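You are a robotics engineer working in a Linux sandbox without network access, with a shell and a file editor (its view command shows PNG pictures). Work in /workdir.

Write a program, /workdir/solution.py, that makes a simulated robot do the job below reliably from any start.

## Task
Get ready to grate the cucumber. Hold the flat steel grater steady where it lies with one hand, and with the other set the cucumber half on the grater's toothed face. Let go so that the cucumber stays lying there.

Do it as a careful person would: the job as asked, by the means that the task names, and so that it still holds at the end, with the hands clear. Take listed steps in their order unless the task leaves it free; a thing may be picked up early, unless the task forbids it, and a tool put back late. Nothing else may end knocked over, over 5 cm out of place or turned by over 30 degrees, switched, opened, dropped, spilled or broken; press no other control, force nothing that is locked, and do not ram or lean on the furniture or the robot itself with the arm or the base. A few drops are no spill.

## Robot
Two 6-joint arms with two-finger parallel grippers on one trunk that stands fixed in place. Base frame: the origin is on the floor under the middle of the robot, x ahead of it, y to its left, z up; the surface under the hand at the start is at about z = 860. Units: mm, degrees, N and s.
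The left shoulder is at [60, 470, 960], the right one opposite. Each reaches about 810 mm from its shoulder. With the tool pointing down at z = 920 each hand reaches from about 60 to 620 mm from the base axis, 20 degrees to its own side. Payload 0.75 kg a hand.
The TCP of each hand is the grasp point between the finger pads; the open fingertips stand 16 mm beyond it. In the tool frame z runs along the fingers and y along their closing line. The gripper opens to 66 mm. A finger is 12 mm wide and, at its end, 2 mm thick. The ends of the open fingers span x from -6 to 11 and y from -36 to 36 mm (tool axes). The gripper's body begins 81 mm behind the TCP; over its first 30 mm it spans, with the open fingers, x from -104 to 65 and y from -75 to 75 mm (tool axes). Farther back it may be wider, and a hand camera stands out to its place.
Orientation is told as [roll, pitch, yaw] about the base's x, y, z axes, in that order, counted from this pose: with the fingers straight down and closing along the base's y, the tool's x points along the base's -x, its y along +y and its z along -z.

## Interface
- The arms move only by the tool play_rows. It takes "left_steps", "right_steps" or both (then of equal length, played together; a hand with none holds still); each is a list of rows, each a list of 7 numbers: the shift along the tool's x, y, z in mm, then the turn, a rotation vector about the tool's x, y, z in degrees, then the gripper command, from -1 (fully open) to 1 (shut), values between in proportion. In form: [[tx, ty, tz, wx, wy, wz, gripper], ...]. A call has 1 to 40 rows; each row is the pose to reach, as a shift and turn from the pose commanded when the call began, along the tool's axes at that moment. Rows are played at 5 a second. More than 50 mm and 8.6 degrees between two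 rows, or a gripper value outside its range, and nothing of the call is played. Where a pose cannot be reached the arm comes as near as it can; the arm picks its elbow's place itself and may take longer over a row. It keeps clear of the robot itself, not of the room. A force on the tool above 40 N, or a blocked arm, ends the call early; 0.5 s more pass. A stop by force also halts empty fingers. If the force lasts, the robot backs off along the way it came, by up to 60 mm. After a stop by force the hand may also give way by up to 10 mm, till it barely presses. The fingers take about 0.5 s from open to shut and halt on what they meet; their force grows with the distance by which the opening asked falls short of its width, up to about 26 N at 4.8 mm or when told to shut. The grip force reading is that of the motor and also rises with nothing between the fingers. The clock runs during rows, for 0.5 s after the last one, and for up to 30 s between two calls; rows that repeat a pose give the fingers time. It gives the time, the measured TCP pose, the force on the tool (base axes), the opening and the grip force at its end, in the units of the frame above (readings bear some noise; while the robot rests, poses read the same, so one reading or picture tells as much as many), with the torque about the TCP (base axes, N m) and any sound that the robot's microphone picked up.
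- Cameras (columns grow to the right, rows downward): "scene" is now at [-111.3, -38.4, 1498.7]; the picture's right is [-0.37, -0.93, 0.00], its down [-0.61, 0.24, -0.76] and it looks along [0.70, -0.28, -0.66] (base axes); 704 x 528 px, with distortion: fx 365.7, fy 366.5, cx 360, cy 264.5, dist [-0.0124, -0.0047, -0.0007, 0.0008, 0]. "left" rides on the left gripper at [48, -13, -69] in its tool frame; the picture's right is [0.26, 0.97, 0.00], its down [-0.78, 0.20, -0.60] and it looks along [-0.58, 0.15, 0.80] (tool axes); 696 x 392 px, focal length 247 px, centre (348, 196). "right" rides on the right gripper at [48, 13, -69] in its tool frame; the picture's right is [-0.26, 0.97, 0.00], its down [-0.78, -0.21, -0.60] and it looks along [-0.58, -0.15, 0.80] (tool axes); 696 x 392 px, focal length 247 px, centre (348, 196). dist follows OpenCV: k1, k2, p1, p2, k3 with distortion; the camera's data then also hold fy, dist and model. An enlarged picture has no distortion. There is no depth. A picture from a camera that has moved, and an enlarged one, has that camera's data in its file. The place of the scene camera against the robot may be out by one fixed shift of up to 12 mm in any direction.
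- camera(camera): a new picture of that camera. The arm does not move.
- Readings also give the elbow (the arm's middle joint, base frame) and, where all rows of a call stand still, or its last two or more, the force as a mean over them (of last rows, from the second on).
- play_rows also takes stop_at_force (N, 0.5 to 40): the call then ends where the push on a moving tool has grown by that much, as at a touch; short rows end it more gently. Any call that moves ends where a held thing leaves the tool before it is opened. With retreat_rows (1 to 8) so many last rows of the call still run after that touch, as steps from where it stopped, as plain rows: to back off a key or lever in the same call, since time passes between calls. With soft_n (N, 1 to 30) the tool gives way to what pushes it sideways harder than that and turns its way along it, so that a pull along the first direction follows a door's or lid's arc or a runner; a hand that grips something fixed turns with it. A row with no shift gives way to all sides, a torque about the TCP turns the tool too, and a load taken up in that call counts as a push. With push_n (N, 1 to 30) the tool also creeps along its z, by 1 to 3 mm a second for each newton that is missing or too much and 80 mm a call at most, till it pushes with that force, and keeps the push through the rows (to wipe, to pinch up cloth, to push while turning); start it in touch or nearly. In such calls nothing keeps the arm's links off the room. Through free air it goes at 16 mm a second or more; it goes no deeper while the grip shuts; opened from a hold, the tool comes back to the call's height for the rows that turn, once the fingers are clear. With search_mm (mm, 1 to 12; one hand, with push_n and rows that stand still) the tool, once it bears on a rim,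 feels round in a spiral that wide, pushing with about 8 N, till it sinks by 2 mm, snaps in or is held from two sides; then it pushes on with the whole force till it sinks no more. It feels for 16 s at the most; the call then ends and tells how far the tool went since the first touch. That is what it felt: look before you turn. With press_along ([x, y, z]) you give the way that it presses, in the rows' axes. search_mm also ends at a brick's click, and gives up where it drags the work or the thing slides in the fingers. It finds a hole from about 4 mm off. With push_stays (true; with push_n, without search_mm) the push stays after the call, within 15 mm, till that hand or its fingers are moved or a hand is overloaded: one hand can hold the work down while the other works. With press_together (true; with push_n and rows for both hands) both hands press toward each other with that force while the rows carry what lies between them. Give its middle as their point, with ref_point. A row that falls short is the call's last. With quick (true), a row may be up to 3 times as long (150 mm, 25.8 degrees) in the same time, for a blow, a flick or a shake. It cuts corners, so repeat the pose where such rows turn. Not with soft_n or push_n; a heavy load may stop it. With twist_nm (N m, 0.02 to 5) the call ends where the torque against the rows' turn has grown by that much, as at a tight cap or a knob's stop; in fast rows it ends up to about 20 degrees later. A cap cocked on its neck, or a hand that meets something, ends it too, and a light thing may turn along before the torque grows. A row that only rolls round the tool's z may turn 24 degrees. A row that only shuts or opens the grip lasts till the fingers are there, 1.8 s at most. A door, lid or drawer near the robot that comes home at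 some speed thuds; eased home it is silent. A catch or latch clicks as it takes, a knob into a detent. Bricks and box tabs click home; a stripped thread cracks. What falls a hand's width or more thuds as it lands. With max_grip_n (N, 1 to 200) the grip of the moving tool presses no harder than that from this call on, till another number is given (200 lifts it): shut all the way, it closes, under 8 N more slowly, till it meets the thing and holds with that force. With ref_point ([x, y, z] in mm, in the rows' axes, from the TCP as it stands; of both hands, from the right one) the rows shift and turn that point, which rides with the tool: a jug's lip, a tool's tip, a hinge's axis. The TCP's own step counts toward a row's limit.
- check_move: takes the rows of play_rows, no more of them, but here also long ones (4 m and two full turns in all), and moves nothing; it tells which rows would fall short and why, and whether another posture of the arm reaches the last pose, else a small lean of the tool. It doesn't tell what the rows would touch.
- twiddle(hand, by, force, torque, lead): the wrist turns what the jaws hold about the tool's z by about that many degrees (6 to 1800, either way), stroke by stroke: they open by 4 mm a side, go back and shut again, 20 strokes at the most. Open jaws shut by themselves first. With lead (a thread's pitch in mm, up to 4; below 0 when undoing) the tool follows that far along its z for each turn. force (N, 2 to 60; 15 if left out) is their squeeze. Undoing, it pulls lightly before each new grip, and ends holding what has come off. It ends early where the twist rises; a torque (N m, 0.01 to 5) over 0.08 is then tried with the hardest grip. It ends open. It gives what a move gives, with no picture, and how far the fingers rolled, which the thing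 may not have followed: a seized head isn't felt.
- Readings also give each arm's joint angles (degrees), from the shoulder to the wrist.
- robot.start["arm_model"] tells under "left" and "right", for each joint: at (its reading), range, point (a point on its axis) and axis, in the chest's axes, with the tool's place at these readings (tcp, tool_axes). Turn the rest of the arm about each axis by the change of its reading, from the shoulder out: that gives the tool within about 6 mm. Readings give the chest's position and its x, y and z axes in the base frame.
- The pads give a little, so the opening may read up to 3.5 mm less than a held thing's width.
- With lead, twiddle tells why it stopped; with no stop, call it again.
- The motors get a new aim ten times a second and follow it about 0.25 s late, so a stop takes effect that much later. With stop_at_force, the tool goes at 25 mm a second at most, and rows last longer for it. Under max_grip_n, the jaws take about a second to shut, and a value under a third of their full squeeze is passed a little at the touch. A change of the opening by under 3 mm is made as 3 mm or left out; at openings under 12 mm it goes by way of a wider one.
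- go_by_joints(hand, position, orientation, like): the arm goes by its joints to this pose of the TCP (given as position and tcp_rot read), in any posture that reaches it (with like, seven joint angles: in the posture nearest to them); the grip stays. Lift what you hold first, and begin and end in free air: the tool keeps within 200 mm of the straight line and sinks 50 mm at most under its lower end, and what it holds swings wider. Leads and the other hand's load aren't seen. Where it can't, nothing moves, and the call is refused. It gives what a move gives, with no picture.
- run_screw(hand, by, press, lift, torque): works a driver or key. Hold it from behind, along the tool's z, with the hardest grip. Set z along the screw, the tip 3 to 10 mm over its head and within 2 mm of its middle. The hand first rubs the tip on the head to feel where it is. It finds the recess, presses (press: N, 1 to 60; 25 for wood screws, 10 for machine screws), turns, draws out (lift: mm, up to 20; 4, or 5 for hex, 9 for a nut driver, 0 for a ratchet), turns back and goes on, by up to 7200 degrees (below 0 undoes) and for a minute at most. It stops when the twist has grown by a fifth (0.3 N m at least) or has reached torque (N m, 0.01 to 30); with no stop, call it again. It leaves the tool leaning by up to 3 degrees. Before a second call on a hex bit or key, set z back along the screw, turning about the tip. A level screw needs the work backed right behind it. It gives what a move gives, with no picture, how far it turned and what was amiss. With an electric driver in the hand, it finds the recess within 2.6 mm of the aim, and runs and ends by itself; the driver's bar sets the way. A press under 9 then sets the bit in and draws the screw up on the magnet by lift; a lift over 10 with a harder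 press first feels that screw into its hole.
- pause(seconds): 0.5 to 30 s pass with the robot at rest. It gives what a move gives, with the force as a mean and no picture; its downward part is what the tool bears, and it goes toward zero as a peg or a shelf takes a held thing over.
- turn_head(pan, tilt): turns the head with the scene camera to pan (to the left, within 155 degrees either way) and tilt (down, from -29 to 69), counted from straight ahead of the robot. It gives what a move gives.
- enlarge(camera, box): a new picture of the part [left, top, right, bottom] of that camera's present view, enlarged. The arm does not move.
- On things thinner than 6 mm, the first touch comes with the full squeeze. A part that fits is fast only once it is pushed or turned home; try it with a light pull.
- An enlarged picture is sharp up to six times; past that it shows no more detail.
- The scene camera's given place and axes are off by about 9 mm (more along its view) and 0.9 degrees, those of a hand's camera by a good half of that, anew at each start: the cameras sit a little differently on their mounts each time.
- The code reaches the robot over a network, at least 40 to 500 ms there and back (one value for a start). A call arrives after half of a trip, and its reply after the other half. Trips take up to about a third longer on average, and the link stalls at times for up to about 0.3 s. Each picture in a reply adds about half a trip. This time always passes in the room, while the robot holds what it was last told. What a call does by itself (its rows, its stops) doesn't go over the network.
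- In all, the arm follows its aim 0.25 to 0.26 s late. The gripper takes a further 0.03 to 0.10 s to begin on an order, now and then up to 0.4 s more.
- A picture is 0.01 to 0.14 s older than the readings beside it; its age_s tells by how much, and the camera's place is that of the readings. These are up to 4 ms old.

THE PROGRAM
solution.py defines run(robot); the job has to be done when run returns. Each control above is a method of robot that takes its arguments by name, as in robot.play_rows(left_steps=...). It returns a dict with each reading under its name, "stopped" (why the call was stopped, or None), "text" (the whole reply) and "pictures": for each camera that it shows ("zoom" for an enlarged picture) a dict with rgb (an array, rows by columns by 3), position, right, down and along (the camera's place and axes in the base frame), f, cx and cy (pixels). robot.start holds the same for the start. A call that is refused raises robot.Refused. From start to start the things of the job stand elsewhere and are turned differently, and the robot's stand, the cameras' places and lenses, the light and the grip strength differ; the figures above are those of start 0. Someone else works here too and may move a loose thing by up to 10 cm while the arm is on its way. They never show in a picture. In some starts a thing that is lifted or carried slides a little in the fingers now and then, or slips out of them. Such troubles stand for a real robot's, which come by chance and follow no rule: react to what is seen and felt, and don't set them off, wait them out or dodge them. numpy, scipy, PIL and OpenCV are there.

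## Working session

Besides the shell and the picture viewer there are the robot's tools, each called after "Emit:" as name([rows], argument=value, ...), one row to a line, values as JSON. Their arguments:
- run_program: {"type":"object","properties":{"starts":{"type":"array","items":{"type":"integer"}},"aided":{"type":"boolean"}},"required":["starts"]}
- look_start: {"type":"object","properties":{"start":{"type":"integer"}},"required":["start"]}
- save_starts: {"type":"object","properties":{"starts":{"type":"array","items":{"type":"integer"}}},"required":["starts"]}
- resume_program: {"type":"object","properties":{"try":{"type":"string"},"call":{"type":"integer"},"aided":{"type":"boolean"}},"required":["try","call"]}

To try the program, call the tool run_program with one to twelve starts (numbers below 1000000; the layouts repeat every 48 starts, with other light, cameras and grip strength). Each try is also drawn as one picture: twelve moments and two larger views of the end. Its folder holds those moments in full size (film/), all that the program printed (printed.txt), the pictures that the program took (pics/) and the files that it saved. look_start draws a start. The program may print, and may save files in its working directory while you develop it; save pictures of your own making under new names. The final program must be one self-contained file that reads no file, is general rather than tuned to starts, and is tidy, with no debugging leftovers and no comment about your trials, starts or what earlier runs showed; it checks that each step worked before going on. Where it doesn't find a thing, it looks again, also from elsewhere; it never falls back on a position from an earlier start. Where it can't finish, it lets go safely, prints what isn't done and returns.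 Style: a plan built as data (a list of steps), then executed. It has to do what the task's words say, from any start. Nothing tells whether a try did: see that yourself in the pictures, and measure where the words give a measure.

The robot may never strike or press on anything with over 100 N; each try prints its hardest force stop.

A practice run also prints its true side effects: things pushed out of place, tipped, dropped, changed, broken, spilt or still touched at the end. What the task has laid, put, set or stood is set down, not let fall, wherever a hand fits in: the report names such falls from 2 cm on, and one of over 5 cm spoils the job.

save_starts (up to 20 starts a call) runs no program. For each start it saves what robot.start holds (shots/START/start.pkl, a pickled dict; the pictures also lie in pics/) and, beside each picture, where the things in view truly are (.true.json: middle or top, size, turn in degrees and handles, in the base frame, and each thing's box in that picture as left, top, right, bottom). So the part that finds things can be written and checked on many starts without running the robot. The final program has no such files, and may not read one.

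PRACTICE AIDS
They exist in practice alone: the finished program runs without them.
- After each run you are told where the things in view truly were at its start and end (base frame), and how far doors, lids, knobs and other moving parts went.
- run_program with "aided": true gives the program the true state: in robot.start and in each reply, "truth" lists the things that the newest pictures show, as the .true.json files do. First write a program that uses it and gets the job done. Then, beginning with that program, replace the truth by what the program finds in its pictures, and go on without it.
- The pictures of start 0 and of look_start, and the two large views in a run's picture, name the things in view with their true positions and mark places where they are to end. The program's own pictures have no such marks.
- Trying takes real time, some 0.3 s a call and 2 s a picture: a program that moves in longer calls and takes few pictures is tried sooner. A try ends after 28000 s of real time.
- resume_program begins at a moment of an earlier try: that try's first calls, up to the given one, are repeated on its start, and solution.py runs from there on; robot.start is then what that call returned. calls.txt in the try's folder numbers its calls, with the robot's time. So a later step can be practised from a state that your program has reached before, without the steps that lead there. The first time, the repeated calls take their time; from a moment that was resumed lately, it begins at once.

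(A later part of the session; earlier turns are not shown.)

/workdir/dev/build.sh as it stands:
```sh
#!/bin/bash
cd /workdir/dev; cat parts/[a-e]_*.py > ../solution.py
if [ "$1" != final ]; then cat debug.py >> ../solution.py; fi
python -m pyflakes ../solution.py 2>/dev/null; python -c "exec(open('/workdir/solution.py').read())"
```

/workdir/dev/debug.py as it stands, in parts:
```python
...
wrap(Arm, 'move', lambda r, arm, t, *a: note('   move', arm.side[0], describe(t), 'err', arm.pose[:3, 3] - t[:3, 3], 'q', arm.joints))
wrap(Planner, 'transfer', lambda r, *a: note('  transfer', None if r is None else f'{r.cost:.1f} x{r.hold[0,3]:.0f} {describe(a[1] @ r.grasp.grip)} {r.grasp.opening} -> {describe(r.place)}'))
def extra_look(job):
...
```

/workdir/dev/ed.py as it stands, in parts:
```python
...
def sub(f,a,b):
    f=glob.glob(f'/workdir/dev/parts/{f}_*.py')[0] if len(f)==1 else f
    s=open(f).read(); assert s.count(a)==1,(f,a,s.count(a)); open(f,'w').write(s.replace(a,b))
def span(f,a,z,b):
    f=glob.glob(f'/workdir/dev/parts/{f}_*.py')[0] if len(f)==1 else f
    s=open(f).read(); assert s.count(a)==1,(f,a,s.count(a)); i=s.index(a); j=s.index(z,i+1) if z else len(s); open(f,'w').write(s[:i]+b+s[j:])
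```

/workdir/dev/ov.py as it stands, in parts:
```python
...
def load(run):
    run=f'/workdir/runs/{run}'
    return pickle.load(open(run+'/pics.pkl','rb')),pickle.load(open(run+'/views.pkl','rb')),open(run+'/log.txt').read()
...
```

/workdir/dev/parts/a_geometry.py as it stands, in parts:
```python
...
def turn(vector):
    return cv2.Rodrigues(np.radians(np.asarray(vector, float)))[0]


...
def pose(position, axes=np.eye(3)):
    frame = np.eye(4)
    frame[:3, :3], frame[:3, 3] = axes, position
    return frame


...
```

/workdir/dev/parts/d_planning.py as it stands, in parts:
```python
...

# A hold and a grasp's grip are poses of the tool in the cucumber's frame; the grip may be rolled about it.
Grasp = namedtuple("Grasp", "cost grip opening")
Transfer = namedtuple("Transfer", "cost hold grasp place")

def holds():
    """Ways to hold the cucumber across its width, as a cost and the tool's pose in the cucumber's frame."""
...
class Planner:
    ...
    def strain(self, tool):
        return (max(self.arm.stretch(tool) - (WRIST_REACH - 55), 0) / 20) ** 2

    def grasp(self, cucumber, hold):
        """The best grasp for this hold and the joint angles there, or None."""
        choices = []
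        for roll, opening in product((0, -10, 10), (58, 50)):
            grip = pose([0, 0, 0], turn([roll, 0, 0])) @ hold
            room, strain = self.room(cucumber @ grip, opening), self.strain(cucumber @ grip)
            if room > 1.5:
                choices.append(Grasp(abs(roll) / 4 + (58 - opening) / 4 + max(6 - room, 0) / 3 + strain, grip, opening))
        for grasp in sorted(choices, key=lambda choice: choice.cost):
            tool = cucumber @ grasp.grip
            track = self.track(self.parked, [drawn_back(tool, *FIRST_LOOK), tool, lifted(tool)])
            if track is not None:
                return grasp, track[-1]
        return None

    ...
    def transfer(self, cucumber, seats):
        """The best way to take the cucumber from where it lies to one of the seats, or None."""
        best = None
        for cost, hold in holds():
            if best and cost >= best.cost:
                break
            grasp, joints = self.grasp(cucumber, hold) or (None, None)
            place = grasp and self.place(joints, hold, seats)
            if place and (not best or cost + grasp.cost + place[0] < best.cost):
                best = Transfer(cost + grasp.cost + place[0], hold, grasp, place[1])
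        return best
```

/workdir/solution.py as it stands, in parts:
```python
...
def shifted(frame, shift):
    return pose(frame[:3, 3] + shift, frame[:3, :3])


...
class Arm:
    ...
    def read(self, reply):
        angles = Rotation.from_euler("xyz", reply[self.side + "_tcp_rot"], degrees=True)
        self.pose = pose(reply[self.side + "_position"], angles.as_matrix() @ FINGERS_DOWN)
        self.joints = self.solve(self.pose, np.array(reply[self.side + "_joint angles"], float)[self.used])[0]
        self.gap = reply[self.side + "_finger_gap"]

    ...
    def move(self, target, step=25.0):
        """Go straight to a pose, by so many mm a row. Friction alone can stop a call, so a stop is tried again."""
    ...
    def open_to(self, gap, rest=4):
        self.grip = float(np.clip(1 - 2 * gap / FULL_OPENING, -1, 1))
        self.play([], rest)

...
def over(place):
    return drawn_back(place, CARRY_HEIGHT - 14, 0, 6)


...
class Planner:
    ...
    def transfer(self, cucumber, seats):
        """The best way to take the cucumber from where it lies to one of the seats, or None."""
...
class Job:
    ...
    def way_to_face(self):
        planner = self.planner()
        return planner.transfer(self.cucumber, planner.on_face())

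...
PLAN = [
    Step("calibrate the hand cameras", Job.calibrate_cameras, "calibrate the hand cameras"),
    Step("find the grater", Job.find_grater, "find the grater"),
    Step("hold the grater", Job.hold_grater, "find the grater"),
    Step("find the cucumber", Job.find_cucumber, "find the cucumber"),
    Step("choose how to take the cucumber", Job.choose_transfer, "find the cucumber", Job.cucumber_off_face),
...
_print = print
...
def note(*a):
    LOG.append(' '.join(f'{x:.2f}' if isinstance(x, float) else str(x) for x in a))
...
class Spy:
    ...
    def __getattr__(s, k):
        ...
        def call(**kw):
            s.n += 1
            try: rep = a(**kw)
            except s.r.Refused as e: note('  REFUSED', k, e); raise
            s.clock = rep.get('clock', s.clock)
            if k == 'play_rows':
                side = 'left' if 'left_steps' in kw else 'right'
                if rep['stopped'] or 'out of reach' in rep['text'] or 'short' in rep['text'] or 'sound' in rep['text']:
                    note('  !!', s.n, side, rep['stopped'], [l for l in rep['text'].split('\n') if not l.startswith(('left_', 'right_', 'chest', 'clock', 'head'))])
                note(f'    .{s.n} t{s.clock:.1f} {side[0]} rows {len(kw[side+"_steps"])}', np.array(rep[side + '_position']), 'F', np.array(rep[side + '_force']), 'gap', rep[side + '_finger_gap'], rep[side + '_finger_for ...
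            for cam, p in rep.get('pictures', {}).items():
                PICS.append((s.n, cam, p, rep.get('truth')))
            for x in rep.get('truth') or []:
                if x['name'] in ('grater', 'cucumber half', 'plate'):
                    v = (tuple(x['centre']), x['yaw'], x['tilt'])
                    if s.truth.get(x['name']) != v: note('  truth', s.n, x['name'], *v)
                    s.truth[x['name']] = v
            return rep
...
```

View /workdir/runs/020_start8029/film.png

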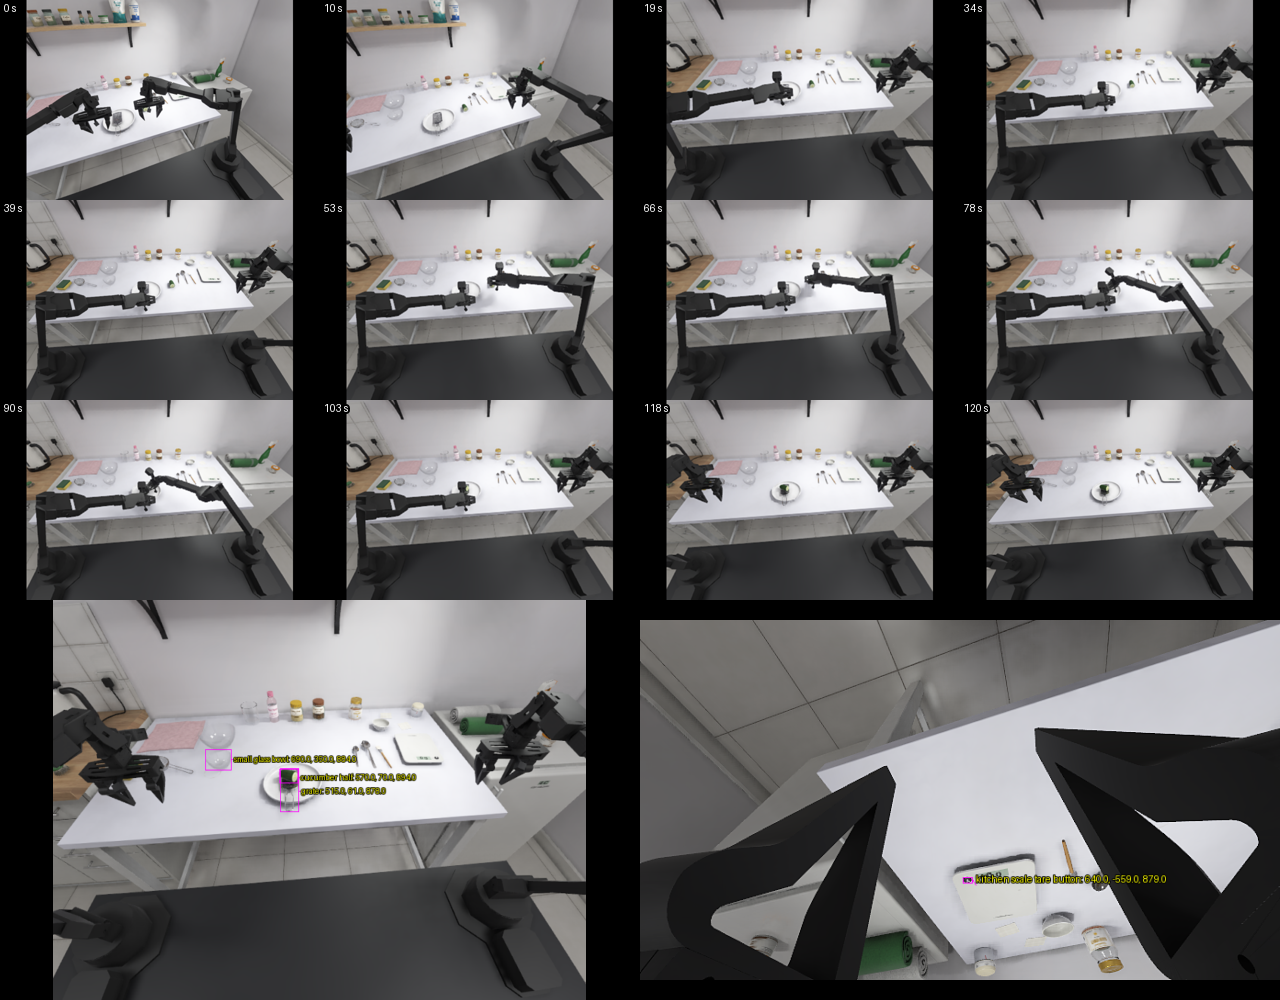

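```bash
cd /workdir/dev; cat t8.py; cat ed.py; nproc; time python t13.py
```

```text
import pickle,json,glob,time,sys
exec(''.join(open(f).read() for f in sorted(glob.glob('parts/[a-d]_*.py'))))
np.set_printoptions(precision=0,suppress=True,linewidth=220)
class R: pass
def truth(st):
    o={}
    for f in glob.glob(f'../shots/{st}/pics/*.true.json'):
        d=json.load(open(f)); d=d if isinstance(d,list) else d['things']
        for x in d: o[x['name']]=x
    return o
def describe(T): 
    return f'h{np.degrees(np.arctan2(-T[0,1],T[1,1])):.0f} p{np.degrees(np.arccos(-T[2,2])):.0f} r{np.degrees(np.arcsin(T[2,1])):.0f}'
if __name__=='__main__':
  for st in list(map(int,sys.argv[1:])) or range(36):
    r=R(); r.start=pickle.load(open(f'../shots/{st}/start.pkl','rb')); t=truth(st)
    if 'cucumber half' not in t or not ('grater' in t or 'plate' in t): print(st,'no truth'); continue
    g=np.array(t['grater']['centre']) if 'grater' in t else np.array(t['plate']['centre'])+[-34,13,7]
    L,A=Arm(r,'left'),Arm(r,'right'); G=lying(g,0,GRATER_DIP)
    L.joints=L.route(L.joints,[PARKED['left'],pose(g+[-101,0,12],tool_axes(0,35))],30)[-1]
    P=Planner(A,L,g+[34,-13,0],G); c=lying(t['cucumber half']['centre'],t['cucumber half']['yaw'])
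    t0=time.time(); T=P.transfer(c,P.on_face())
    if T is None: print(st,g[:2],c[:2,3],round(yaw_of(c)),'NONE',f'{time.time()-t0:.1f}s'); continue
    q=A.route(P.parked,[T.place],30)[-1]
    print(st,g[:2],c[:2,3],round(yaw_of(c)),f'cost {T.cost:.1f} x{T.hold[0,3]:.0f}',describe(T.grasp.grip),T.grasp.opening,'->',describe(T.place),within(G,(T.place@np.linalg.inv(T.hold))[:3,3]),q[2:5],f'clr {P.clearance(q):.0f} {time.time()-t0:.1f}s')
import glob
def sub(f,a,b):
    f=glob.glob(f'/workdir/dev/parts/{f}_*.py')[0] if len(f)==1 else f
    s=open(f).read(); assert s.count(a)==1,(f,a,s.count(a)); open(f,'w').write(s.replace(a,b))
def span(f,a,z,b):
    f=glob.glob(f'/workdir/dev/parts/{f}_*.py')[0] if len(f)==1 else f
    s=open(f).read(); assert s.count(a)==1,(f,a,s.count(a)); i=s.index(a); j=s.index(z,i+1) if z else len(s); open(f,'w').write(s[:i]+b+s[j:])
2
Counter({('table', 'direct'): 48, ('moved', 'direct'): 46, ('plate', 'direct'): 28, ('plate', 'NONE'): 20, ('moved', 'NONE'): 3, ('plate', 'relay'): 2, ('table', 'NONE'): 1, ('table', 'RELAY-NONE'): 1, ('moved', 'relay'): 1})
[32, 32, 33, 33, 33, 33, 33, 34, 35, 35, 36, 36, 36, 38, 38, 39, 42, 43, 44, 45, 45, 45, 47, 49, 49]
table NONE [540.  42.] [  39. -183.] -65; table RELAY-NONE [453. 158.] [  -0. -222.] -39; moved NONE [547. -43.] [  85. -121.] -82; moved NONE [546.   1.] [-168.  -76.] -13; moved NONE [453. 158.] [  99. -213.] -39; plate NONE [451. -51.] [ 41. -58.] 31; plate NONE [550.   2.] [-49. -36.] 200; plate NONE [443. -54.] [-45.  67.] -1; plate NONE [450.   8.] [ 55. -56.] 60; plate NONE [546. -46.] [ 28. -76.] 49; plate NONE [448. 156.] [  0. -74.] 23; plate NONE [508.   2.] [ 41. -56.] 32; plate NONE [538. -68.] [-54. -44.] 214; plate NONE [543.  51.] [ 15. -61.] 17; plate NONE [459. -46.] [ 18. -73.]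 32; plate NONE [455.  55.] [ 16. -82.] 31; plate NONE [543. -52.] [ 68. -46.] 229; plate NONE [555.  -3.] [ 37. -55.] 36; plate NONE [450. 152.] [-25. -47.] 207; plate NONE [443.   2.] [-15.  60.] 11; plate NONE [452.  44.] [ 36. -73.] 192; plate NONE [501. -46.] [ 16. -77.] 15; plate NONE [497.  46.] [-24. -62.] 0; plate NONE [547. -43.] [22. 78.] 189; plate NONE [453. 158.] [ 62. -46.] 207; 
real	4m4.522s
user	8m3.442s
sys	0m0.169s
```

```bash
cd /workdir/dev; cp -r parts parts_e7; cat > e8.py <<'EOF'
from ed import *
sub('d','''# A hold and a grasp's grip are poses of the tool in the cucumber's frame; the grip may be rolled about it.
''','''# A hold and a grasp's grip are poses of the tool in the cucumber's frame. The grip may be rolled about the
# cucumber, or askew to it: the closing fingers then turn the cucumber into the hold.
''')
span('d','''        for roll, opening in product((0, -10, 10), (58, 50)):''','''        for grasp in sorted(choices''','''        for roll, skew, opening in product((0, -10, 10, -20, 20), (0, -20, 20), (58, 50)):
            rolled = pose([0, 0, 0], turn([roll, 0, 0])) @ hold
            grip = pose(rolled[:3, 3], turn([0, 0, skew]) @ rolled[:3, :3])
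            room = self.room(cucumber @ grip, opening)
            if room > -4 and (opening > 50 or not skew):
                cramp = (58 - opening) / 4 + max(6 - room, 0) / 3 + 4 * max(2 - room, 0)
                choices.append(Grasp((roll / 6) ** 2 + abs(skew) / 3 + cramp + self.strain(cucumber @ grip), grip, opening))
''')
EOF
python e8.py; sed -i 's/describe(T.grasp.grip)/describe(c@T.grasp.grip),f"yawoff {np.linalg.norm(turn_of(T.grasp.grip[:3,:3]@T.hold[:3,:3].T)):.0f}"/' t8.py; time python t8.py
```

```text
0 [466.  13.] [ 497. -167.] -75 cost 6.6 x4 h105 p41 r0 yawoff 0 58 -> h55 p39 r4 [62.  3. 19.] [56. 16. 41.] clr 37 7.0s
1 [466.  13.] [ 580. -188.] 106 cost 10.8 x4 h106 p42 r-10 yawoff 10 58 -> h55 p39 r4 [58. -3. 19.] [55. 16. 41.] clr 37 7.4s
2 [466.  13.] [ 512. -326.] -102 cost 6.6 x4 h78 p41 r0 yawoff 0 58 -> h55 p39 r4 [62.  3. 19.] [56. 16. 41.] clr 37 9.1s
3 [516. -36.] [ 563. -227.] 90 cost 7.4 x4 h90 p41 r0 yawoff 0 58 -> h55 p39 r4 [58. -3. 19.] [52. 21. 45.] clr 37 10.0s
4 [416.  13.] [ 339. -281.] -82 cost 4.7 x4 h-82 p29 r0 yawoff 0 58 -> h45 p26 r3 [57. -3. 19.] [54.  2. 55.] clr 39 7.2s
5 [466. -36.] [ 446. -293.] 140 cost 4.8 x4 h140 p29 r0 yawoff 0 58 -> h45 p26 r3 [57. -3. 19.] [54.  5. 55.] clr 39 9.6s
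6 [516.  64.] [ 495. -247.] 135 cost 15.8 x18 h-45 p46 r0 yawoff 0 58 -> h45 p49 r3 [63. -2. 19.] [45.  4. 31.] clr 29 4.6s
7 [516.  14.] [ 460. -166.] 97 cost 10.9 x4 h97 p46 r0 yawoff 0 58 -> h55 p49 r4 [58. -3. 19.] [52. 28. 32.] clr 40 5.7s
8 [516.  14.] [ 609. -177.] -83 cost 16.2 x18 h97 p42 r-10 yawoff 10 58 -> h55 p44 r4 [62.  3. 19.] [52. 23. 37.] clr 37 5.2s
9 [466.  63.] [ 455. -284.] 28 cost 10.7 x4 h28 p41 r0 yawoff 0 58 -> h55 p44 r4 [58. -3. 19.] [47. 14. 38.] clr 38 3.1s
10 [416.  64.] [ 395. -257.] -114 cost 6.8 x4 h66 p41 r0 yawoff 0 58 -> h55 p39 r4 [62.  3. 19.] [54.  9. 40.] clr 37 4.0s
11 [416.  13.] [ 414. -334.] -57 cost 4.7 x4 h-57 p29 r0 yawoff 0 58 -> h45 p26 r3 [57. -3. 19.] [54.  2. 55.] clr 39 6.0s
12 [466.  13.] [ 388. -250.] 38 cost 7.7 x4 h38 p35 r0 yawoff 0 58 -> h55 p39 r4 [58. -3. 19.] [56. 16. 41.] clr 37 7.6s
13 [516.  63.] [ 617. -153.] -175 cost 15.7 x18 h5 p46 r0 yawoff 0 58 -> h45 p49 r3 [63. -2. 19.] [45.  4. 31.] clr 29 1.2s
14 [416.  63.] [ 535. -130.] -107 cost 6.7 x4 h73 p41 r0 yawoff 0 58 -> h55 p39 r4 [62.  3. 19.] [55.  9. 40.] clr 37 1.5s
15 [466. -37.] [ 558. -248.] -172 cost 4.7 x4 h8 p29 r0 yawoff 0 58 -> h45 p26 r3 [63.  3. 19.] [54.  5. 55.] clr 39 2.8s
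16 [516.  14.] [ 568. -315.] 64 cost 10.9 x4 h64 p46 r0 yawoff 0 58 -> h55 p49 r4 [58. -3. 19.] [52. 28. 32.] clr 40 4.8s
17 [516.  14.] [ 614. -202.] 97 cost 16.4 x4 h97 p42 r-10 yawoff 10 58 -> h55 p44 r4 [48. -3. 19.] [49. 21. 38.] clr 30 6.0s
18 [466.  14.] [ 449. -199.] 131 cost 6.6 x4 h131 p41 r0 yawoff 0 58 -> h55 p39 r4 [58. -3. 19.] [55. 16. 42.] clr 37 8.0s
19 [466.  64.] [ 527. -146.] -22 cost 10.5 x4 h-22 p46 r0 yawoff 0 58 -> h55 p49 r4 [58. -3. 19.] [54. 19. 28.] clr 40 2.1s
20 [416. -36.] [ 491. -212.] -179 cost 2.8 x4 h1 p22 r0 yawoff 0 58 -> h25 p18 r2 [64.  2. 19.] [57. -6. 64.] clr 52 2.8s
21 [466.  64.] [ 354. -154.] -13 cost 10.5 x4 h167 p46 r0 yawoff 0 58 -> h55 p49 r4 [62.  3. 19.] [54. 19. 28.] clr 40 5.5s
22 [416. -37.] [ 337. -280.] -126 cost 2.7 x4 h54 p22 r0 yawoff 0 58 -> h25 p18 r2 [64.  2. 19.] [57. -6. 63.] clr 52 3.8s
23 [516.  13.] [ 468. -256.] -41 cost 10.8 x4 h139 p46 r0 yawoff 0 58 -> h55 p49 r4 [62.  3. 19.] [53. 28. 32.] clr 40 8.4s
24 [466.  64.] [ 445. -285.] -168 cost 10.7 x11 h12 p41 r0 yawoff 0 58 -> h55 p44 r4 [62.  3. 19.] [50. 15. 36.] clr 37 4.7s
25 [516.  63.] [ 495. -191.] 32 cost 16.1 x-4 h32 p46 r0 yawoff 0 58 -> h45 p49 r3 [57. -3. 19.] [39.  3. 34.] clr 29 1.2s
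26 [516.  64.] [ 556. -210.] 112 cost 18.0 x-4 h112 p46 r0 yawoff 0 58 -> h45 p49 r3 [57. -3. 19.] [38.  3. 35.] clr 29 2.1s
27 [466.  13.] [ 388. -234.] -106 cost 6.6 x4 h74 p41 r0 yawoff 0 58 -> h55 p39 r4 [62.  3. 19.] [55. 16. 41.] clr 37 10.1s
28 [416. 164.] [ 401. -182.] 127 cost 18.6 x18 h-53 p46 r0 yawoff 0 58 -> h55 p49 r4 [52.  3. 19.] [36.  1. 35.] clr 32 1.7s
29 [466. -37.] [ 521. -307.] 152 cost 4.8 x4 h-28 p29 r0 yawoff 0 58 -> h45 p26 r3 [63.  3. 19.] [54.  5. 55.] clr 39 7.8s
30 [466.  64.] [ 539. -121.] 9 cost 10.5 x4 h9 p46 r0 yawoff 0 58 -> h55 p49 r4 [58. -3. 19.] [54. 19. 28.] clr 40 1.7s
31 [416. 163.] [436. -50.] -137 cost 18.4 x18 h43 p46 r0 yawoff 0 58 -> h55 p49 r4 [52.  3. 19.] [37.  2. 34.] clr 32 0.8s
32 [416. -37.] [ 362. -306.] -86 cost 2.7 x4 h-86 p22 r0 yawoff 0 58 -> h25 p18 r2 [56. -2. 19.] [57. -6. 63.] clr 52 3.6s
33 [466.  64.] [ 487. -189.] 47 cost 10.5 x4 h47 p46 r0 yawoff 0 58 -> h55 p49 r4 [58. -3. 19.] [54. 19. 28.] clr 40 1.7s
34 [466.  14.] [ 423. -194.] 101 cost 6.6 x4 h101 p41 r0 yawoff 0 58 -> h55 p39 r4 [58. -3. 19.] [55. 16. 42.] clr 37 6.1s
35 [416. -37.] [ 440. -265.] -40 cost 2.7 x4 h140 p22 r0 yawoff 0 58 -> h25 p18 r2 [64.  2. 19.] [57. -6. 63.] clr 52 4.5s
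real	3m1.363s
user	3m1.191s
sys	0m0.125s
```

```bash
cd /workdir/dev; cat > e9.py <<'EOF'
from ed import *
sub('d','''    def grasp(self, cucumber, hold):
        """The best grasp for this hold and the joint angles there, or None."""''','''    def grasp(self, cucumber, hold, budget):
        """The best grasp for this hold that costs less than the budget, and the joint angles there, or None."""''')
sub('d','''        for grasp in sorted(choices, key=lambda choice: choice.cost):
            tool = cucumber @ grasp.grip
''','''        for grasp in sorted((choice for choice in choices if choice.cost < budget), key=lambda choice: choice.cost):
            tool = cucumber @ grasp.grip
''')
span('d','''        best = None
        for cost, hold in holds():''',None,'''        best, least = None, np.inf
        for cost, hold in holds():
            grasp, joints = self.grasp(cucumber, hold, least - cost) or (None, None)
            place = grasp and self.place(joints, hold, seats)
            if place and cost + grasp.cost + place[0] < least:
                least = cost + grasp.cost + place[0]
                best = Transfer(hold, grasp, place[1])
        return best


''')
sub('d','"cost hold grasp place"','"hold grasp place"')
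EOF
python e9.py; tail -22 parts/d_planning.py; sed -i 's/cost {T.cost:.1f} //' t8.py; sed -i 's/{r.cost:.1f} x/x/' debug.py; time python t8.py 0 1 2 3 4 5 6 8 17; time python t13.py
```

```text
    def place(self, joints, hold, seats):
        """The cheapest of the seats that the arm reaches with this hold, as a cost and the tool's pose, or None."""
        tools = [(cost, seat @ hold) for cost, seat in seats]
        tools = [(cost + self.strain(tool), tool) for cost, tool in tools if self.arm.stretch(tool) < WRIST_REACH]
        tools = [(cost, tool) for cost, tool in sorted(tools, key=lambda choice: choice[0]) if self.room(tool, 50) > 1.5]
        for cost, tool in tools[:25]:
            if self.track(joints, [over(tool), tool, survey_pose(tool)]) is not None:
                return cost, tool
        return None

    def transfer(self, cucumber, seats):
        """The best way to take the cucumber from where it lies to one of the seats, or None."""
        best, least = None, np.inf
        for cost, hold in holds():
            grasp, joints = self.grasp(cucumber, hold, least - cost) or (None, None)
            place = grasp and self.place(joints, hold, seats)
            if place and cost + grasp.cost + place[0] < least:
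                least = cost + grasp.cost + place[0]
                best = Transfer(hold, grasp, place[1])
        return best


0 [466.  13.] [ 497. -167.] -75 x4 h105 p41 r0 yawoff 0 58 -> h55 p39 r4 [62.  3. 19.] [56. 16. 41.] clr 37 3.1s
1 [466.  13.] [ 580. -188.] 106 x4 h106 p42 r-10 yawoff 10 58 -> h55 p39 r4 [58. -3. 19.] [55. 16. 41.] clr 37 2.5s
2 [466.  13.] [ 512. -326.] -102 x4 h78 p41 r0 yawoff 0 58 -> h55 p39 r4 [62.  3. 19.] [56. 16. 41.] clr 37 3.8s
3 [516. -36.] [ 563. -227.] 90 x4 h90 p41 r0 yawoff 0 58 -> h55 p39 r4 [58. -3. 19.] [52. 21. 45.] clr 37 3.5s
4 [416.  13.] [ 339. -281.] -82 x4 h-82 p29 r0 yawoff 0 58 -> h45 p26 r3 [57. -3. 19.] [54.  2. 55.] clr 39 6.1s
5 [466. -36.] [ 446. -293.] 140 x4 h140 p29 r0 yawoff 0 58 -> h45 p26 r3 [57. -3. 19.] [54.  5. 55.] clr 39 10.2s
6 [516.  64.] [ 495. -247.] 135 x18 h-45 p46 r0 yawoff 0 58 -> h45 p49 r3 [63. -2. 19.] [45.  4. 31.] clr 29 2.6s
8 [516.  14.] [ 609. -177.] -83 x18 h97 p42 r-10 yawoff 10 58 -> h55 p44 r4 [62.  3. 19.] [52. 23. 37.] clr 37 4.3s
17 [516.  14.] [ 614. -202.] 97 x4 h97 p42 r-10 yawoff 10 58 -> h55 p44 r4 [48. -3. 19.] [49. 21. 38.] clr 30 3.7s
Counter({('table', 'direct'): 50, ('moved', 'direct'): 49, ('plate', 'direct'): 46, ('plate', 'NONE'): 4, ('moved', 'relay'): 1})
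[32, 32, 33, 33, 33, 33, 33, 33, 34, 34, 35, 35, 35, 36, 36, 36, 36, 36, 37, 38, 38, 39, 42, 42, 43]
plate NONE [443. -54.] [-45.  67.] -1; plate NONE [443.   2.] [-15.  60.] 11; plate NONE [547. -43.] [22. 78.] 189; plate NONE [453. 158.] [ 62. -46.] 207; 
real	0m40.536s
user	0m40.524s
sys	0m0.092s

real	5m2.142s
user	9m58.521s
sys	0m0.137s
```

```bash
cd /workdir/dev; cat > faults.py <<'EOF'

# ---- fault injection
FAULTS = @@
FAULT = [None]
def once(name):
    if FAULT[0] == name: FAULT[0] = None; note('FAULT', name); return True
    return False
def after(name, fn):
    f = getattr(Job, name)
    def g(job, *a, **k):
        r = f(job, *a, **k); fn(job); return r
    setattr(Job, name, g)
def slip(job):
    job.right.open_to(60, 3); job.right.open_to(0)
def f_choose(job):
    if once('cuc80'): job.cucumber = shifted(job.cucumber, [-60, -55, 0]); job.transfer = job.way_to_face()
    if once('cuc80b'): job.cucumber = shifted(job.cucumber, [-70, 40, 0]); job.transfer = job.way_to_face()
    if once('cuc30'): job.cucumber = shifted(job.cucumber, [-20, -20, 0]); job.transfer = job.way_to_face()
    if once('relay'): job.transfer = None
def f_measure(job):
    t = job.transfer
    if once('slide'): job.transfer = t._replace(grasp=t.grasp._replace(grip=shifted(t.grasp.grip, [-13, 0, 3])))
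    if once('skew'): job.transfer = t._replace(grasp=t.grasp._replace(grip=pose(t.hold[:3, 3], turn([0, 0, -20]) @ t.hold[:3, :3])))
    if once('roll'): job.transfer = t._replace(grasp=t.grasp._replace(opening=50, grip=pose([0,0,0], turn([-20, 0, 0])) @ t.hold))
def f_grater(job):
    if once('grater80'): job.grater = shifted(job.grater, [-50, 60, 0]); job.plate = job.plate + [-50, 60, 0]
def f_pick(job):
    if once('drop_table'): slip(job)
    for name, back in (('drop_plate', 65), ('drop_rim', 100), ('drop_face', 0), ('drop_edge', 32)):
        if once(name):
            job.right.move(shifted(over(job.transfer.place), [0, -back, 0]), 20); slip(job)
def hook(step):
    fn = {'choose how to take the cucumber': f_choose, 'measure the face': f_measure, 'find the grater': f_grater, 'pick up the cucumber': f_pick}.get(step.name)
    if not fn: return step
    def action(job): step.action(job); fn(job)
    return step._replace(action=action)
PLAN[:] = map(hook, PLAN)
_run2 = run
def run(robot):
    FAULT[0] = FAULTS.get(round(robot.start['left_position'][0], 1))
    _print(FAULT[0]); _run2(robot)
EOF
cat > mkf.py <<'EOF'
import sys,pickle,subprocess
subprocess.run('./build.sh')
F={round(pickle.load(open(f'../shots/{a.split(":")[0]}/start.pkl','rb'))['left_position'][0],1):a.split(':')[1] for a in sys.argv[1:]}
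assert len(F)==len(sys.argv)-1
open('../solution.py','a').write(open('faults.py').read().replace('@@',repr(F)))
exec(open('../solution.py').read())
EOF
python mkf.py 0:cuc80 2:cuc80b 3:cuc30 4:relay 5:slide 7:skew 9:grater80 10:drop_table 11:drop_plate 12:drop_rim 14:drop_face 15:drop_edge
```

```text
(no output)
```

Emit:
run_program(starts=[0,2,3,4,5,7,9,10,11,12,14,15], aided=true)

```text
start 0: the program ran to its end; ended at 155 s after 90 calls; force stops 0; side effects: none; picture: runs/021_start0/film.png
truly, at the start (base frame, mm): grater middle [466.0, 13.0, 878.0], turned -90.0 degrees; cucumber half middle [497.0, -167.0, 879.0], turned -75.0 degrees; sponge middle [630.0, 670.0, 876.0]; plate middle [500.0, 0.0, 871.0], turned -90.0 degrees; dish brush middle [580.0, 980.0, 930.0], turned -82.0 degrees; tea strainer middle [630.0, 500.0, 884.0], turned 75.0 degrees
truly, at the end (base frame, mm): grater middle [467.0, 13.0, 878.0], turned -91.0 degrees; cucumber half middle [546.0, 9.0, 891.0], turned -135.0 degrees; kitchen scale tare button middle [590.0, -609.0, 879.0], slid to -0.0 (shut 0.0, open 2.0); small glass bowl middle [640.0, 300.0, 884.0], turned -90.0 degrees; tea strainer middle [630.0, 500.0, 884.0], turned 75.0 degrees; mask brush middle [640.0, -396.0, 864.0], turned 8.0 degrees
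truly, parts that move: kitchen scale tare button slides from 0 (shut) to 2 (open) mm: -0 at the start, -0 to -0 on the way, -0 at the end
cuc80
2 Could not pick up the cucumber: the thing to take has been moved. The cucumber hal

start 2: the program ran to its end; ended at 160 s after 87 calls; force stops 0; side effects: none; picture: runs/021_start2/film.png
truly, at the start (base frame, mm): grater middle [466.0, 13.0, 878.0], turned -90.0 degrees; cucumber half middle [512.0, -326.0, 879.0], turned -102.0 degrees; sponge middle [630.0, 670.0, 876.0]; plate middle [500.0, 0.0, 871.0], turned -90.0 degrees; tea strainer middle [630.0, 500.0, 884.0], turned 75.0 degrees; teaspoon middle [650.0, -275.0, 867.0], turned -6.0 degrees; dish brush middle [580.0, 980.0, 930.0], turned -82.0 degrees; mask brush middle [640.0, -396.0, 864.0], turned 8.0 degrees; spoon middle [660.0, -335.0, 869.0], turned 3.0 degrees
truly, at the end (base frame, mm): grater middle [466.0, 15.0, 878.0], turned -91.0 degrees; cucumber half middle [533.0, 18.0, 893.0], turned -126.0 degrees; kitchen scale tare button middle [590.0, -609.0, 879.0], slid to -0.0 (shut 0.0, open 2.0); small glass bowl middle [640.0, 300.0, 884.0], turned -90.0 degrees; tea strainer middle [630.0, 500.0, 884.0], turned 75.0 degrees; mask brush middle [640.0, -396.0, 864.0], turned 8.0 degrees
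truly, parts that move: kitchen scale tare button slides from 0 (shut) to 2 (open) mm: -0 at the start, -0 to -0 on the way, -0 at the end
cuc80b
2 Could not pick up the cucumber: the cucumber isn't where it was. The cucumber hal

start 3: the program ran to its end; ended at 159 s after 89 calls; force stops 0; side effects: none; picture: runs/021_start3/film.png
truly, at the start (base frame, mm): grater middle [516.0, -36.0, 878.0], turned -90.0 degrees; cucumber half middle [563.0, -227.0, 879.0], turned 90.0 degrees; plate middle [550.0, -50.0, 871.0], turned -90.0 degrees; teaspoon middle [700.0, -325.0, 867.0], turned -6.0 degrees
truly, at the end (base frame, mm): grater middle [515.0, -38.0, 878.0], turned -90.0 degrees; cucumber half middle [567.0, -46.0, 894.0], turned 46.0 degrees; kitchen scale tare button middle [640.0, -659.0, 879.0], slid to -0.0 (shut 0.0, open 2.0); tea strainer middle [680.0, 450.0, 884.0], turned 75.0 degrees
truly, parts that move: kitchen scale tare button slides from 0 (shut) to 2 (open) mm: -0 at the start, -0 to -0 on the way, -0 at the end
cuc30
2 Could not pick up the cucumber: the thing to take has been moved. The cucumber hal

start 4: the program ran to its end; ended at 206 s after 115 calls; force stops 0; side effects: none; picture: runs/021_start4/film.png
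truly, at the start (base frame, mm): grater middle [416.0, 13.0, 878.0], turned -90.0 degrees; cucumber half middle [339.0, -281.0, 879.0], turned -82.0 degrees; plate middle [450.0, 0.0, 871.0], turned -90.0 degrees; teaspoon middle [600.0, -275.0, 867.0], turned -6.0 degrees; spoon middle [610.0, -335.0, 869.0], turned 3.0 degrees; mask brush middle [590.0, -396.0, 864.0], turned 8.0 degrees; small glass bowl middle [590.0, 300.0, 884.0], turned -90.0 degrees
truly, at the end (base frame, mm): grater middle [415.0, 13.0, 878.0], turned -90.0 degrees; cucumber half middle [470.0, 2.0, 893.0], turned 45.0 degrees; kitchen scale tare button middle [540.0, -609.0, 879.0], slid to -0.0 (shut 0.0, open 2.0); small glass bowl middle [590.0, 300.0, 884.0], turned -90.0 degrees; tea strainer middle [580.0, 500.0, 884.0], turned 75.0 degrees; mask brush middle [590.0, -396.0, 864.0], turned 8.0 degrees; kitchen scale middle [630.0, -560.0, 869.0], turned -94.0 degrees; spoon middle [610.0, -335.0, 869.0], turned 3.0 degrees
truly, parts that move: kitchen scale tare button slides from 0 (shut) to 2 (open) mm: -0 at the start, -0 to -0 on the way, -0 at the end
relay
1  The cucumber hal

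start 5: the program ran to its end; ended at 159 s after 77 calls; force stops 0; side effects: none; picture: runs/021_start5/film.png
truly, at the start (base frame, mm): grater middle [466.0, -36.0, 878.0], turned -90.0 degrees; cucumber half middle [446.0, -293.0, 879.0], turned 140.0 degrees; plate middle [500.0, -50.0, 871.0], turned -90.0 degrees; small glass bowl middle [640.0, 250.0, 884.0], turned -90.0 degrees
truly, at the end (base frame, mm): grater middle [465.0, -39.0, 878.0], turned -90.0 degrees; cucumber half middle [526.0, -45.0, 893.0], turned 46.0 degrees; tea strainer middle [630.0, 450.0, 884.0], turned 75.0 degrees; kitchen scale tare button middle [590.0, -659.0, 879.0], slid to -0.0 (shut 0.0, open 2.0); small glass bowl middle [640.0, 250.0, 884.0], turned -90.0 degrees; mask brush middle [641.0, -446.0, 864.0], turned 8.0 degrees
truly, parts that move: kitchen scale tare button slides from 0 (shut) to 2 (open) mm: -0 at the start, -0 to -0 on the way, -0 at the end
slide
1  The cucumber hal

start 7: the program ran to its end; ended at 130 s after 77 calls; force stops 0; side effects: none; picture: runs/021_start7/film.png
truly, at the start (base frame, mm): grater middle [516.0, 14.0, 878.0], turned -90.0 degrees; cucumber half middle [460.0, -166.0, 879.0], turned 97.0 degrees; plate middle [550.0, 0.0, 871.0], turned -90.0 degrees; small glass bowl middle [690.0, 300.0, 884.0], turned -90.0 degrees
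truly, at the end (base frame, mm): grater middle [516.0, 11.0, 878.0], turned -89.0 degrees; cucumber half middle [579.0, 7.0, 893.0], turned 49.0 degrees; kitchen scale tare button middle [640.0, -609.0, 879.0], slid to -0.0 (shut 0.0, open 2.0); small glass bowl middle [690.0, 300.0, 884.0], turned -90.0 degrees
truly, parts that move: kitchen scale tare button slides from 0 (shut) to 2 (open) mm: -0 at the start, -0 to -0 on the way, -0 at the end
skew
1  The cucumber hal

start 9: the program ran to its end; ended at 150 s after 86 calls; force stops 0; side effects: none; picture: runs/021_start9/film.png
truly, at the start (base frame, mm): grater middle [466.0, 63.0, 878.0], turned -90.0 degrees; cucumber half middle [455.0, -284.0, 879.0], turned 28.0 degrees; plate middle [500.0, 50.0, 871.0], turned -90.0 degrees; teaspoon middle [650.0, -225.0, 867.0], turned -6.0 degrees; mask brush middle [640.0, -346.0, 864.0], turned 8.0 degrees; spoon middle [660.0, -285.0, 869.0], turned 3.0 degrees; small glass bowl middle [640.0, 350.0, 884.0], turned -90.0 degrees
truly, at the end (base frame, mm): grater middle [465.0, 64.0, 878.0], turned -90.0 degrees; cucumber half middle [521.0, 54.0, 893.0], turned 53.0 degrees; kitchen scale tare button middle [590.0, -559.0, 879.0], slid to -0.0 (shut 0.0, open 2.0); small glass bowl middle [640.0, 350.0, 884.0], turned -90.0 degrees; plate middle [500.0, 50.0, 871.0], turned -90.0 degrees; tea strainer middle [630.0, 550.0, 884.0], turned 75.0 degrees; kitchen scale middle [680.0, -510.0, 869.0], turned -94.0 degrees; mask brush middle [640.0, -346.0, 864.0], turned 8.0 degrees
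truly, parts that move: kitchen scale tare button slides from 0 (shut) to 2 (open) mm: -0 at the start, -0 to -0 on the way, -0 at the end
grater80
2 Could not hold the grater: the thing to take has been moved. The cucumber hal

start 10: the program ran to its end; ended at 188 s after 101 calls; force stops 0; side effects: none; picture: runs/021_start10/film.png
truly, at the start (base frame, mm): grater middle [416.0, 64.0, 878.0], turned -90.0 degrees; cucumber half middle [395.0, -257.0, 879.0], turned -114.0 degrees; plate middle [450.0, 50.0, 871.0], turned -90.0 degrees; teaspoon middle [600.0, -225.0, 867.0], turned -6.0 degrees; spoon middle [610.0, -285.0, 869.0], turned 3.0 degrees; mask brush middle [591.0, -346.0, 864.0], turned 8.0 degrees
truly, at the end (base frame, mm): grater middle [416.0, 62.0, 878.0], turned -90.0 degrees; cucumber half middle [486.0, 68.0, 892.0], turned -132.0 degrees; kitchen scale tare button middle [540.0, -559.0, 879.0], slid to -0.0 (shut 0.0, open 2.0); small glass bowl middle [590.0, 350.0, 884.0], turned -90.0 degrees; tea strainer middle [580.0, 550.0, 884.0], turned 75.0 degrees; kitchen scale middle [630.0, -510.0, 869.0], turned -94.0 degrees; mask brush middle [591.0, -346.0, 864.0], turned 8.0 degrees; plate middle [450.0, 50.0, 871.0], turned -90.0 degrees
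truly, parts that move: kitchen scale tare button slides from 0 (shut) to 2 (open) mm: -0 at the start, -0 to -0 on the way, -0 at the end
drop_table
2 Could not set the cucumber on the face: the cucumber isn't in the righ The cucumber hal

start 11: the program ran to its end; ended at 174 s after 100 calls; force stops 0; side effects: none; picture: runs/021_start11/film.png
truly, at the start (base frame, mm): grater middle [416.0, 13.0, 878.0], turned -90.0 degrees; cucumber half middle [414.0, -334.0, 879.0], turned -57.0 degrees; sponge middle [580.0, 670.0, 876.0]; tea strainer middle [580.0, 500.0, 884.0], turned 75.0 degrees; dish brush middle [530.0, 980.0, 930.0], turned -82.0 degrees; plate middle [450.0, 0.0, 871.0], turned -90.0 degrees; teaspoon middle [600.0, -275.0, 867.0], turned -6.0 degrees
truly, at the end (base frame, mm): grater middle [416.0, 14.0, 878.0], turned -91.0 degrees; cucumber half middle [487.0, 6.0, 892.0], turned 44.0 degrees; kitchen scale tare button middle [540.0, -609.0, 879.0], slid to -0.0 (shut 0.0, open 2.0); small glass bowl middle [590.0, 300.0, 884.0], turned -90.0 degrees; tea strainer middle [580.0, 500.0, 884.0], turned 75.0 degrees; mask brush middle [590.0, -396.0, 864.0], turned 8.0 degrees; kitchen scale middle [630.0, -560.0, 869.0], turned -94.0 degrees; spoon middle [610.0, -335.0, 869.0], turned 3.0 degrees; teaspoon middle [600.0, -275.0, 867.0], turned -6.0 degrees
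truly, parts that move: kitchen scale tare button slides from 0 (shut) to 2 (open) mm: -0 at the start, -0 to -0 on the way, -0 at the end
drop_plate
2 Could not set the cucumber on the face: the cucumber isn't in the righ The cucumber hal

start 12: the program ran to its end; ended at 168 s after 101 calls; force stops 0; side effects: none; picture: runs/021_start12/film.png
truly, at the start (base frame, mm): grater middle [466.0, 13.0, 878.0], turned -90.0 degrees; cucumber half middle [388.0, -250.0, 879.0], turned 38.0 degrees; plate middle [500.0, 0.0, 871.0], turned -90.0 degrees; small glass bowl middle [640.0, 300.0, 884.0], turned -90.0 degrees
truly, at the end (base frame, mm): grater middle [466.0, 12.0, 878.0], turned -90.0 degrees; cucumber half middle [532.0, 4.0, 892.0], turned 41.0 degrees; kitchen scale tare button middle [590.0, -609.0, 879.0], slid to -0.0 (shut 0.0, open 2.0); small glass bowl middle [640.0, 300.0, 884.0], turned -90.0 degrees; tea strainer middle [630.0, 500.0, 884.0], turned 75.0 degrees; mask brush middle [640.0, -396.0, 864.0], turned 8.0 degrees
truly, parts that move: kitchen scale tare button slides from 0 (shut) to 2 (open) mm: -0 at the start, -0 to -0 on the way, -0 at the end
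drop_rim
2 Could not set the cucumber on the face: the cucumber isn't in the righ The cucumber hal

start 14: the program ran to its end; ended at 240 s after 133 calls; force stops 0; side effects: none; picture: runs/021_start14/film.png
truly, at the start (base frame, mm): grater middle [416.0, 63.0, 878.0], turned -90.0 degrees; cucumber half middle [535.0, -130.0, 879.0], turned -107.0 degrees; plate middle [450.0, 50.0, 871.0], turned -90.0 degrees; teaspoon middle [600.0, -225.0, 867.0], turned -6.0 degrees; small glass bowl middle [590.0, 350.0, 884.0], turned -90.0 degrees; spoon middle [610.0, -285.0, 869.0], turned 3.0 degrees; mask brush middle [590.0, -346.0, 864.0], turned 8.0 degrees
truly, at the end (base frame, mm): grater middle [415.0, 63.0, 878.0], turned -90.0 degrees; cucumber half middle [491.0, 62.0, 892.0], turned -133.0 degrees; kitchen scale tare button middle [540.0, -559.0, 879.0], slid to -0.0 (shut 0.0, open 2.0); small glass bowl middle [590.0, 350.0, 884.0], turned -90.0 degrees; tea strainer middle [580.0, 550.0, 884.0], turned 75.0 degrees; kitchen scale middle [630.0, -510.0, 869.0], turned -94.0 degrees; mask brush middle [590.0, -346.0, 864.0], turned 8.0 degrees; plate middle [450.0, 50.0, 871.0], turned -90.0 degrees
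truly, parts that move: kitchen scale tare button slides from 0 (shut) to 2 (open) mm: -0 at the start, -0 to -0 on the way, -0 at the end
drop_face
4 Could not set the cucumber on the face: the cucumber isn't in the righ Could not pick up the cucumber: the thing to take has been moved. Could not pick up the cucumber: the thing to take has been moved. The cucumber hal

start 15: the program ran to its end; ended at 174 s after 105 calls; force stops 0; side effects: none; picture: runs/021_start15/film.png
truly, at the start (base frame, mm): grater middle [466.0, -37.0, 878.0], turned -90.0 degrees; cucumber half middle [558.0, -248.0, 879.0], turned -172.0 degrees; plate middle [500.0, -50.0, 871.0], turned -90.0 degrees; small glass bowl middle [640.0, 250.0, 884.0], turned -90.0 degrees
truly, at the end (base frame, mm): grater middle [466.0, -36.0, 878.0], turned -91.0 degrees; cucumber half middle [532.0, -35.0, 893.0], turned -134.0 degrees; kitchen scale tare button middle [590.0, -659.0, 879.0], slid to -0.0 (shut 0.0, open 2.0); tea strainer middle [630.0, 450.0, 884.0], turned 75.0 degrees; small glass bowl middle [640.0, 250.0, 884.0], turned -90.0 degrees; mask brush middle [640.0, -446.0, 864.0], turned 8.0 degrees
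truly, parts that move: kitchen scale tare button slides from 0 (shut) to 2 (open) mm: -0 at the start, -0 to -0 on the way, -0 at the end
drop_edge
2 Could not set the cucumber on the face: the cucumber isn't in the righ The cucumber hal
```

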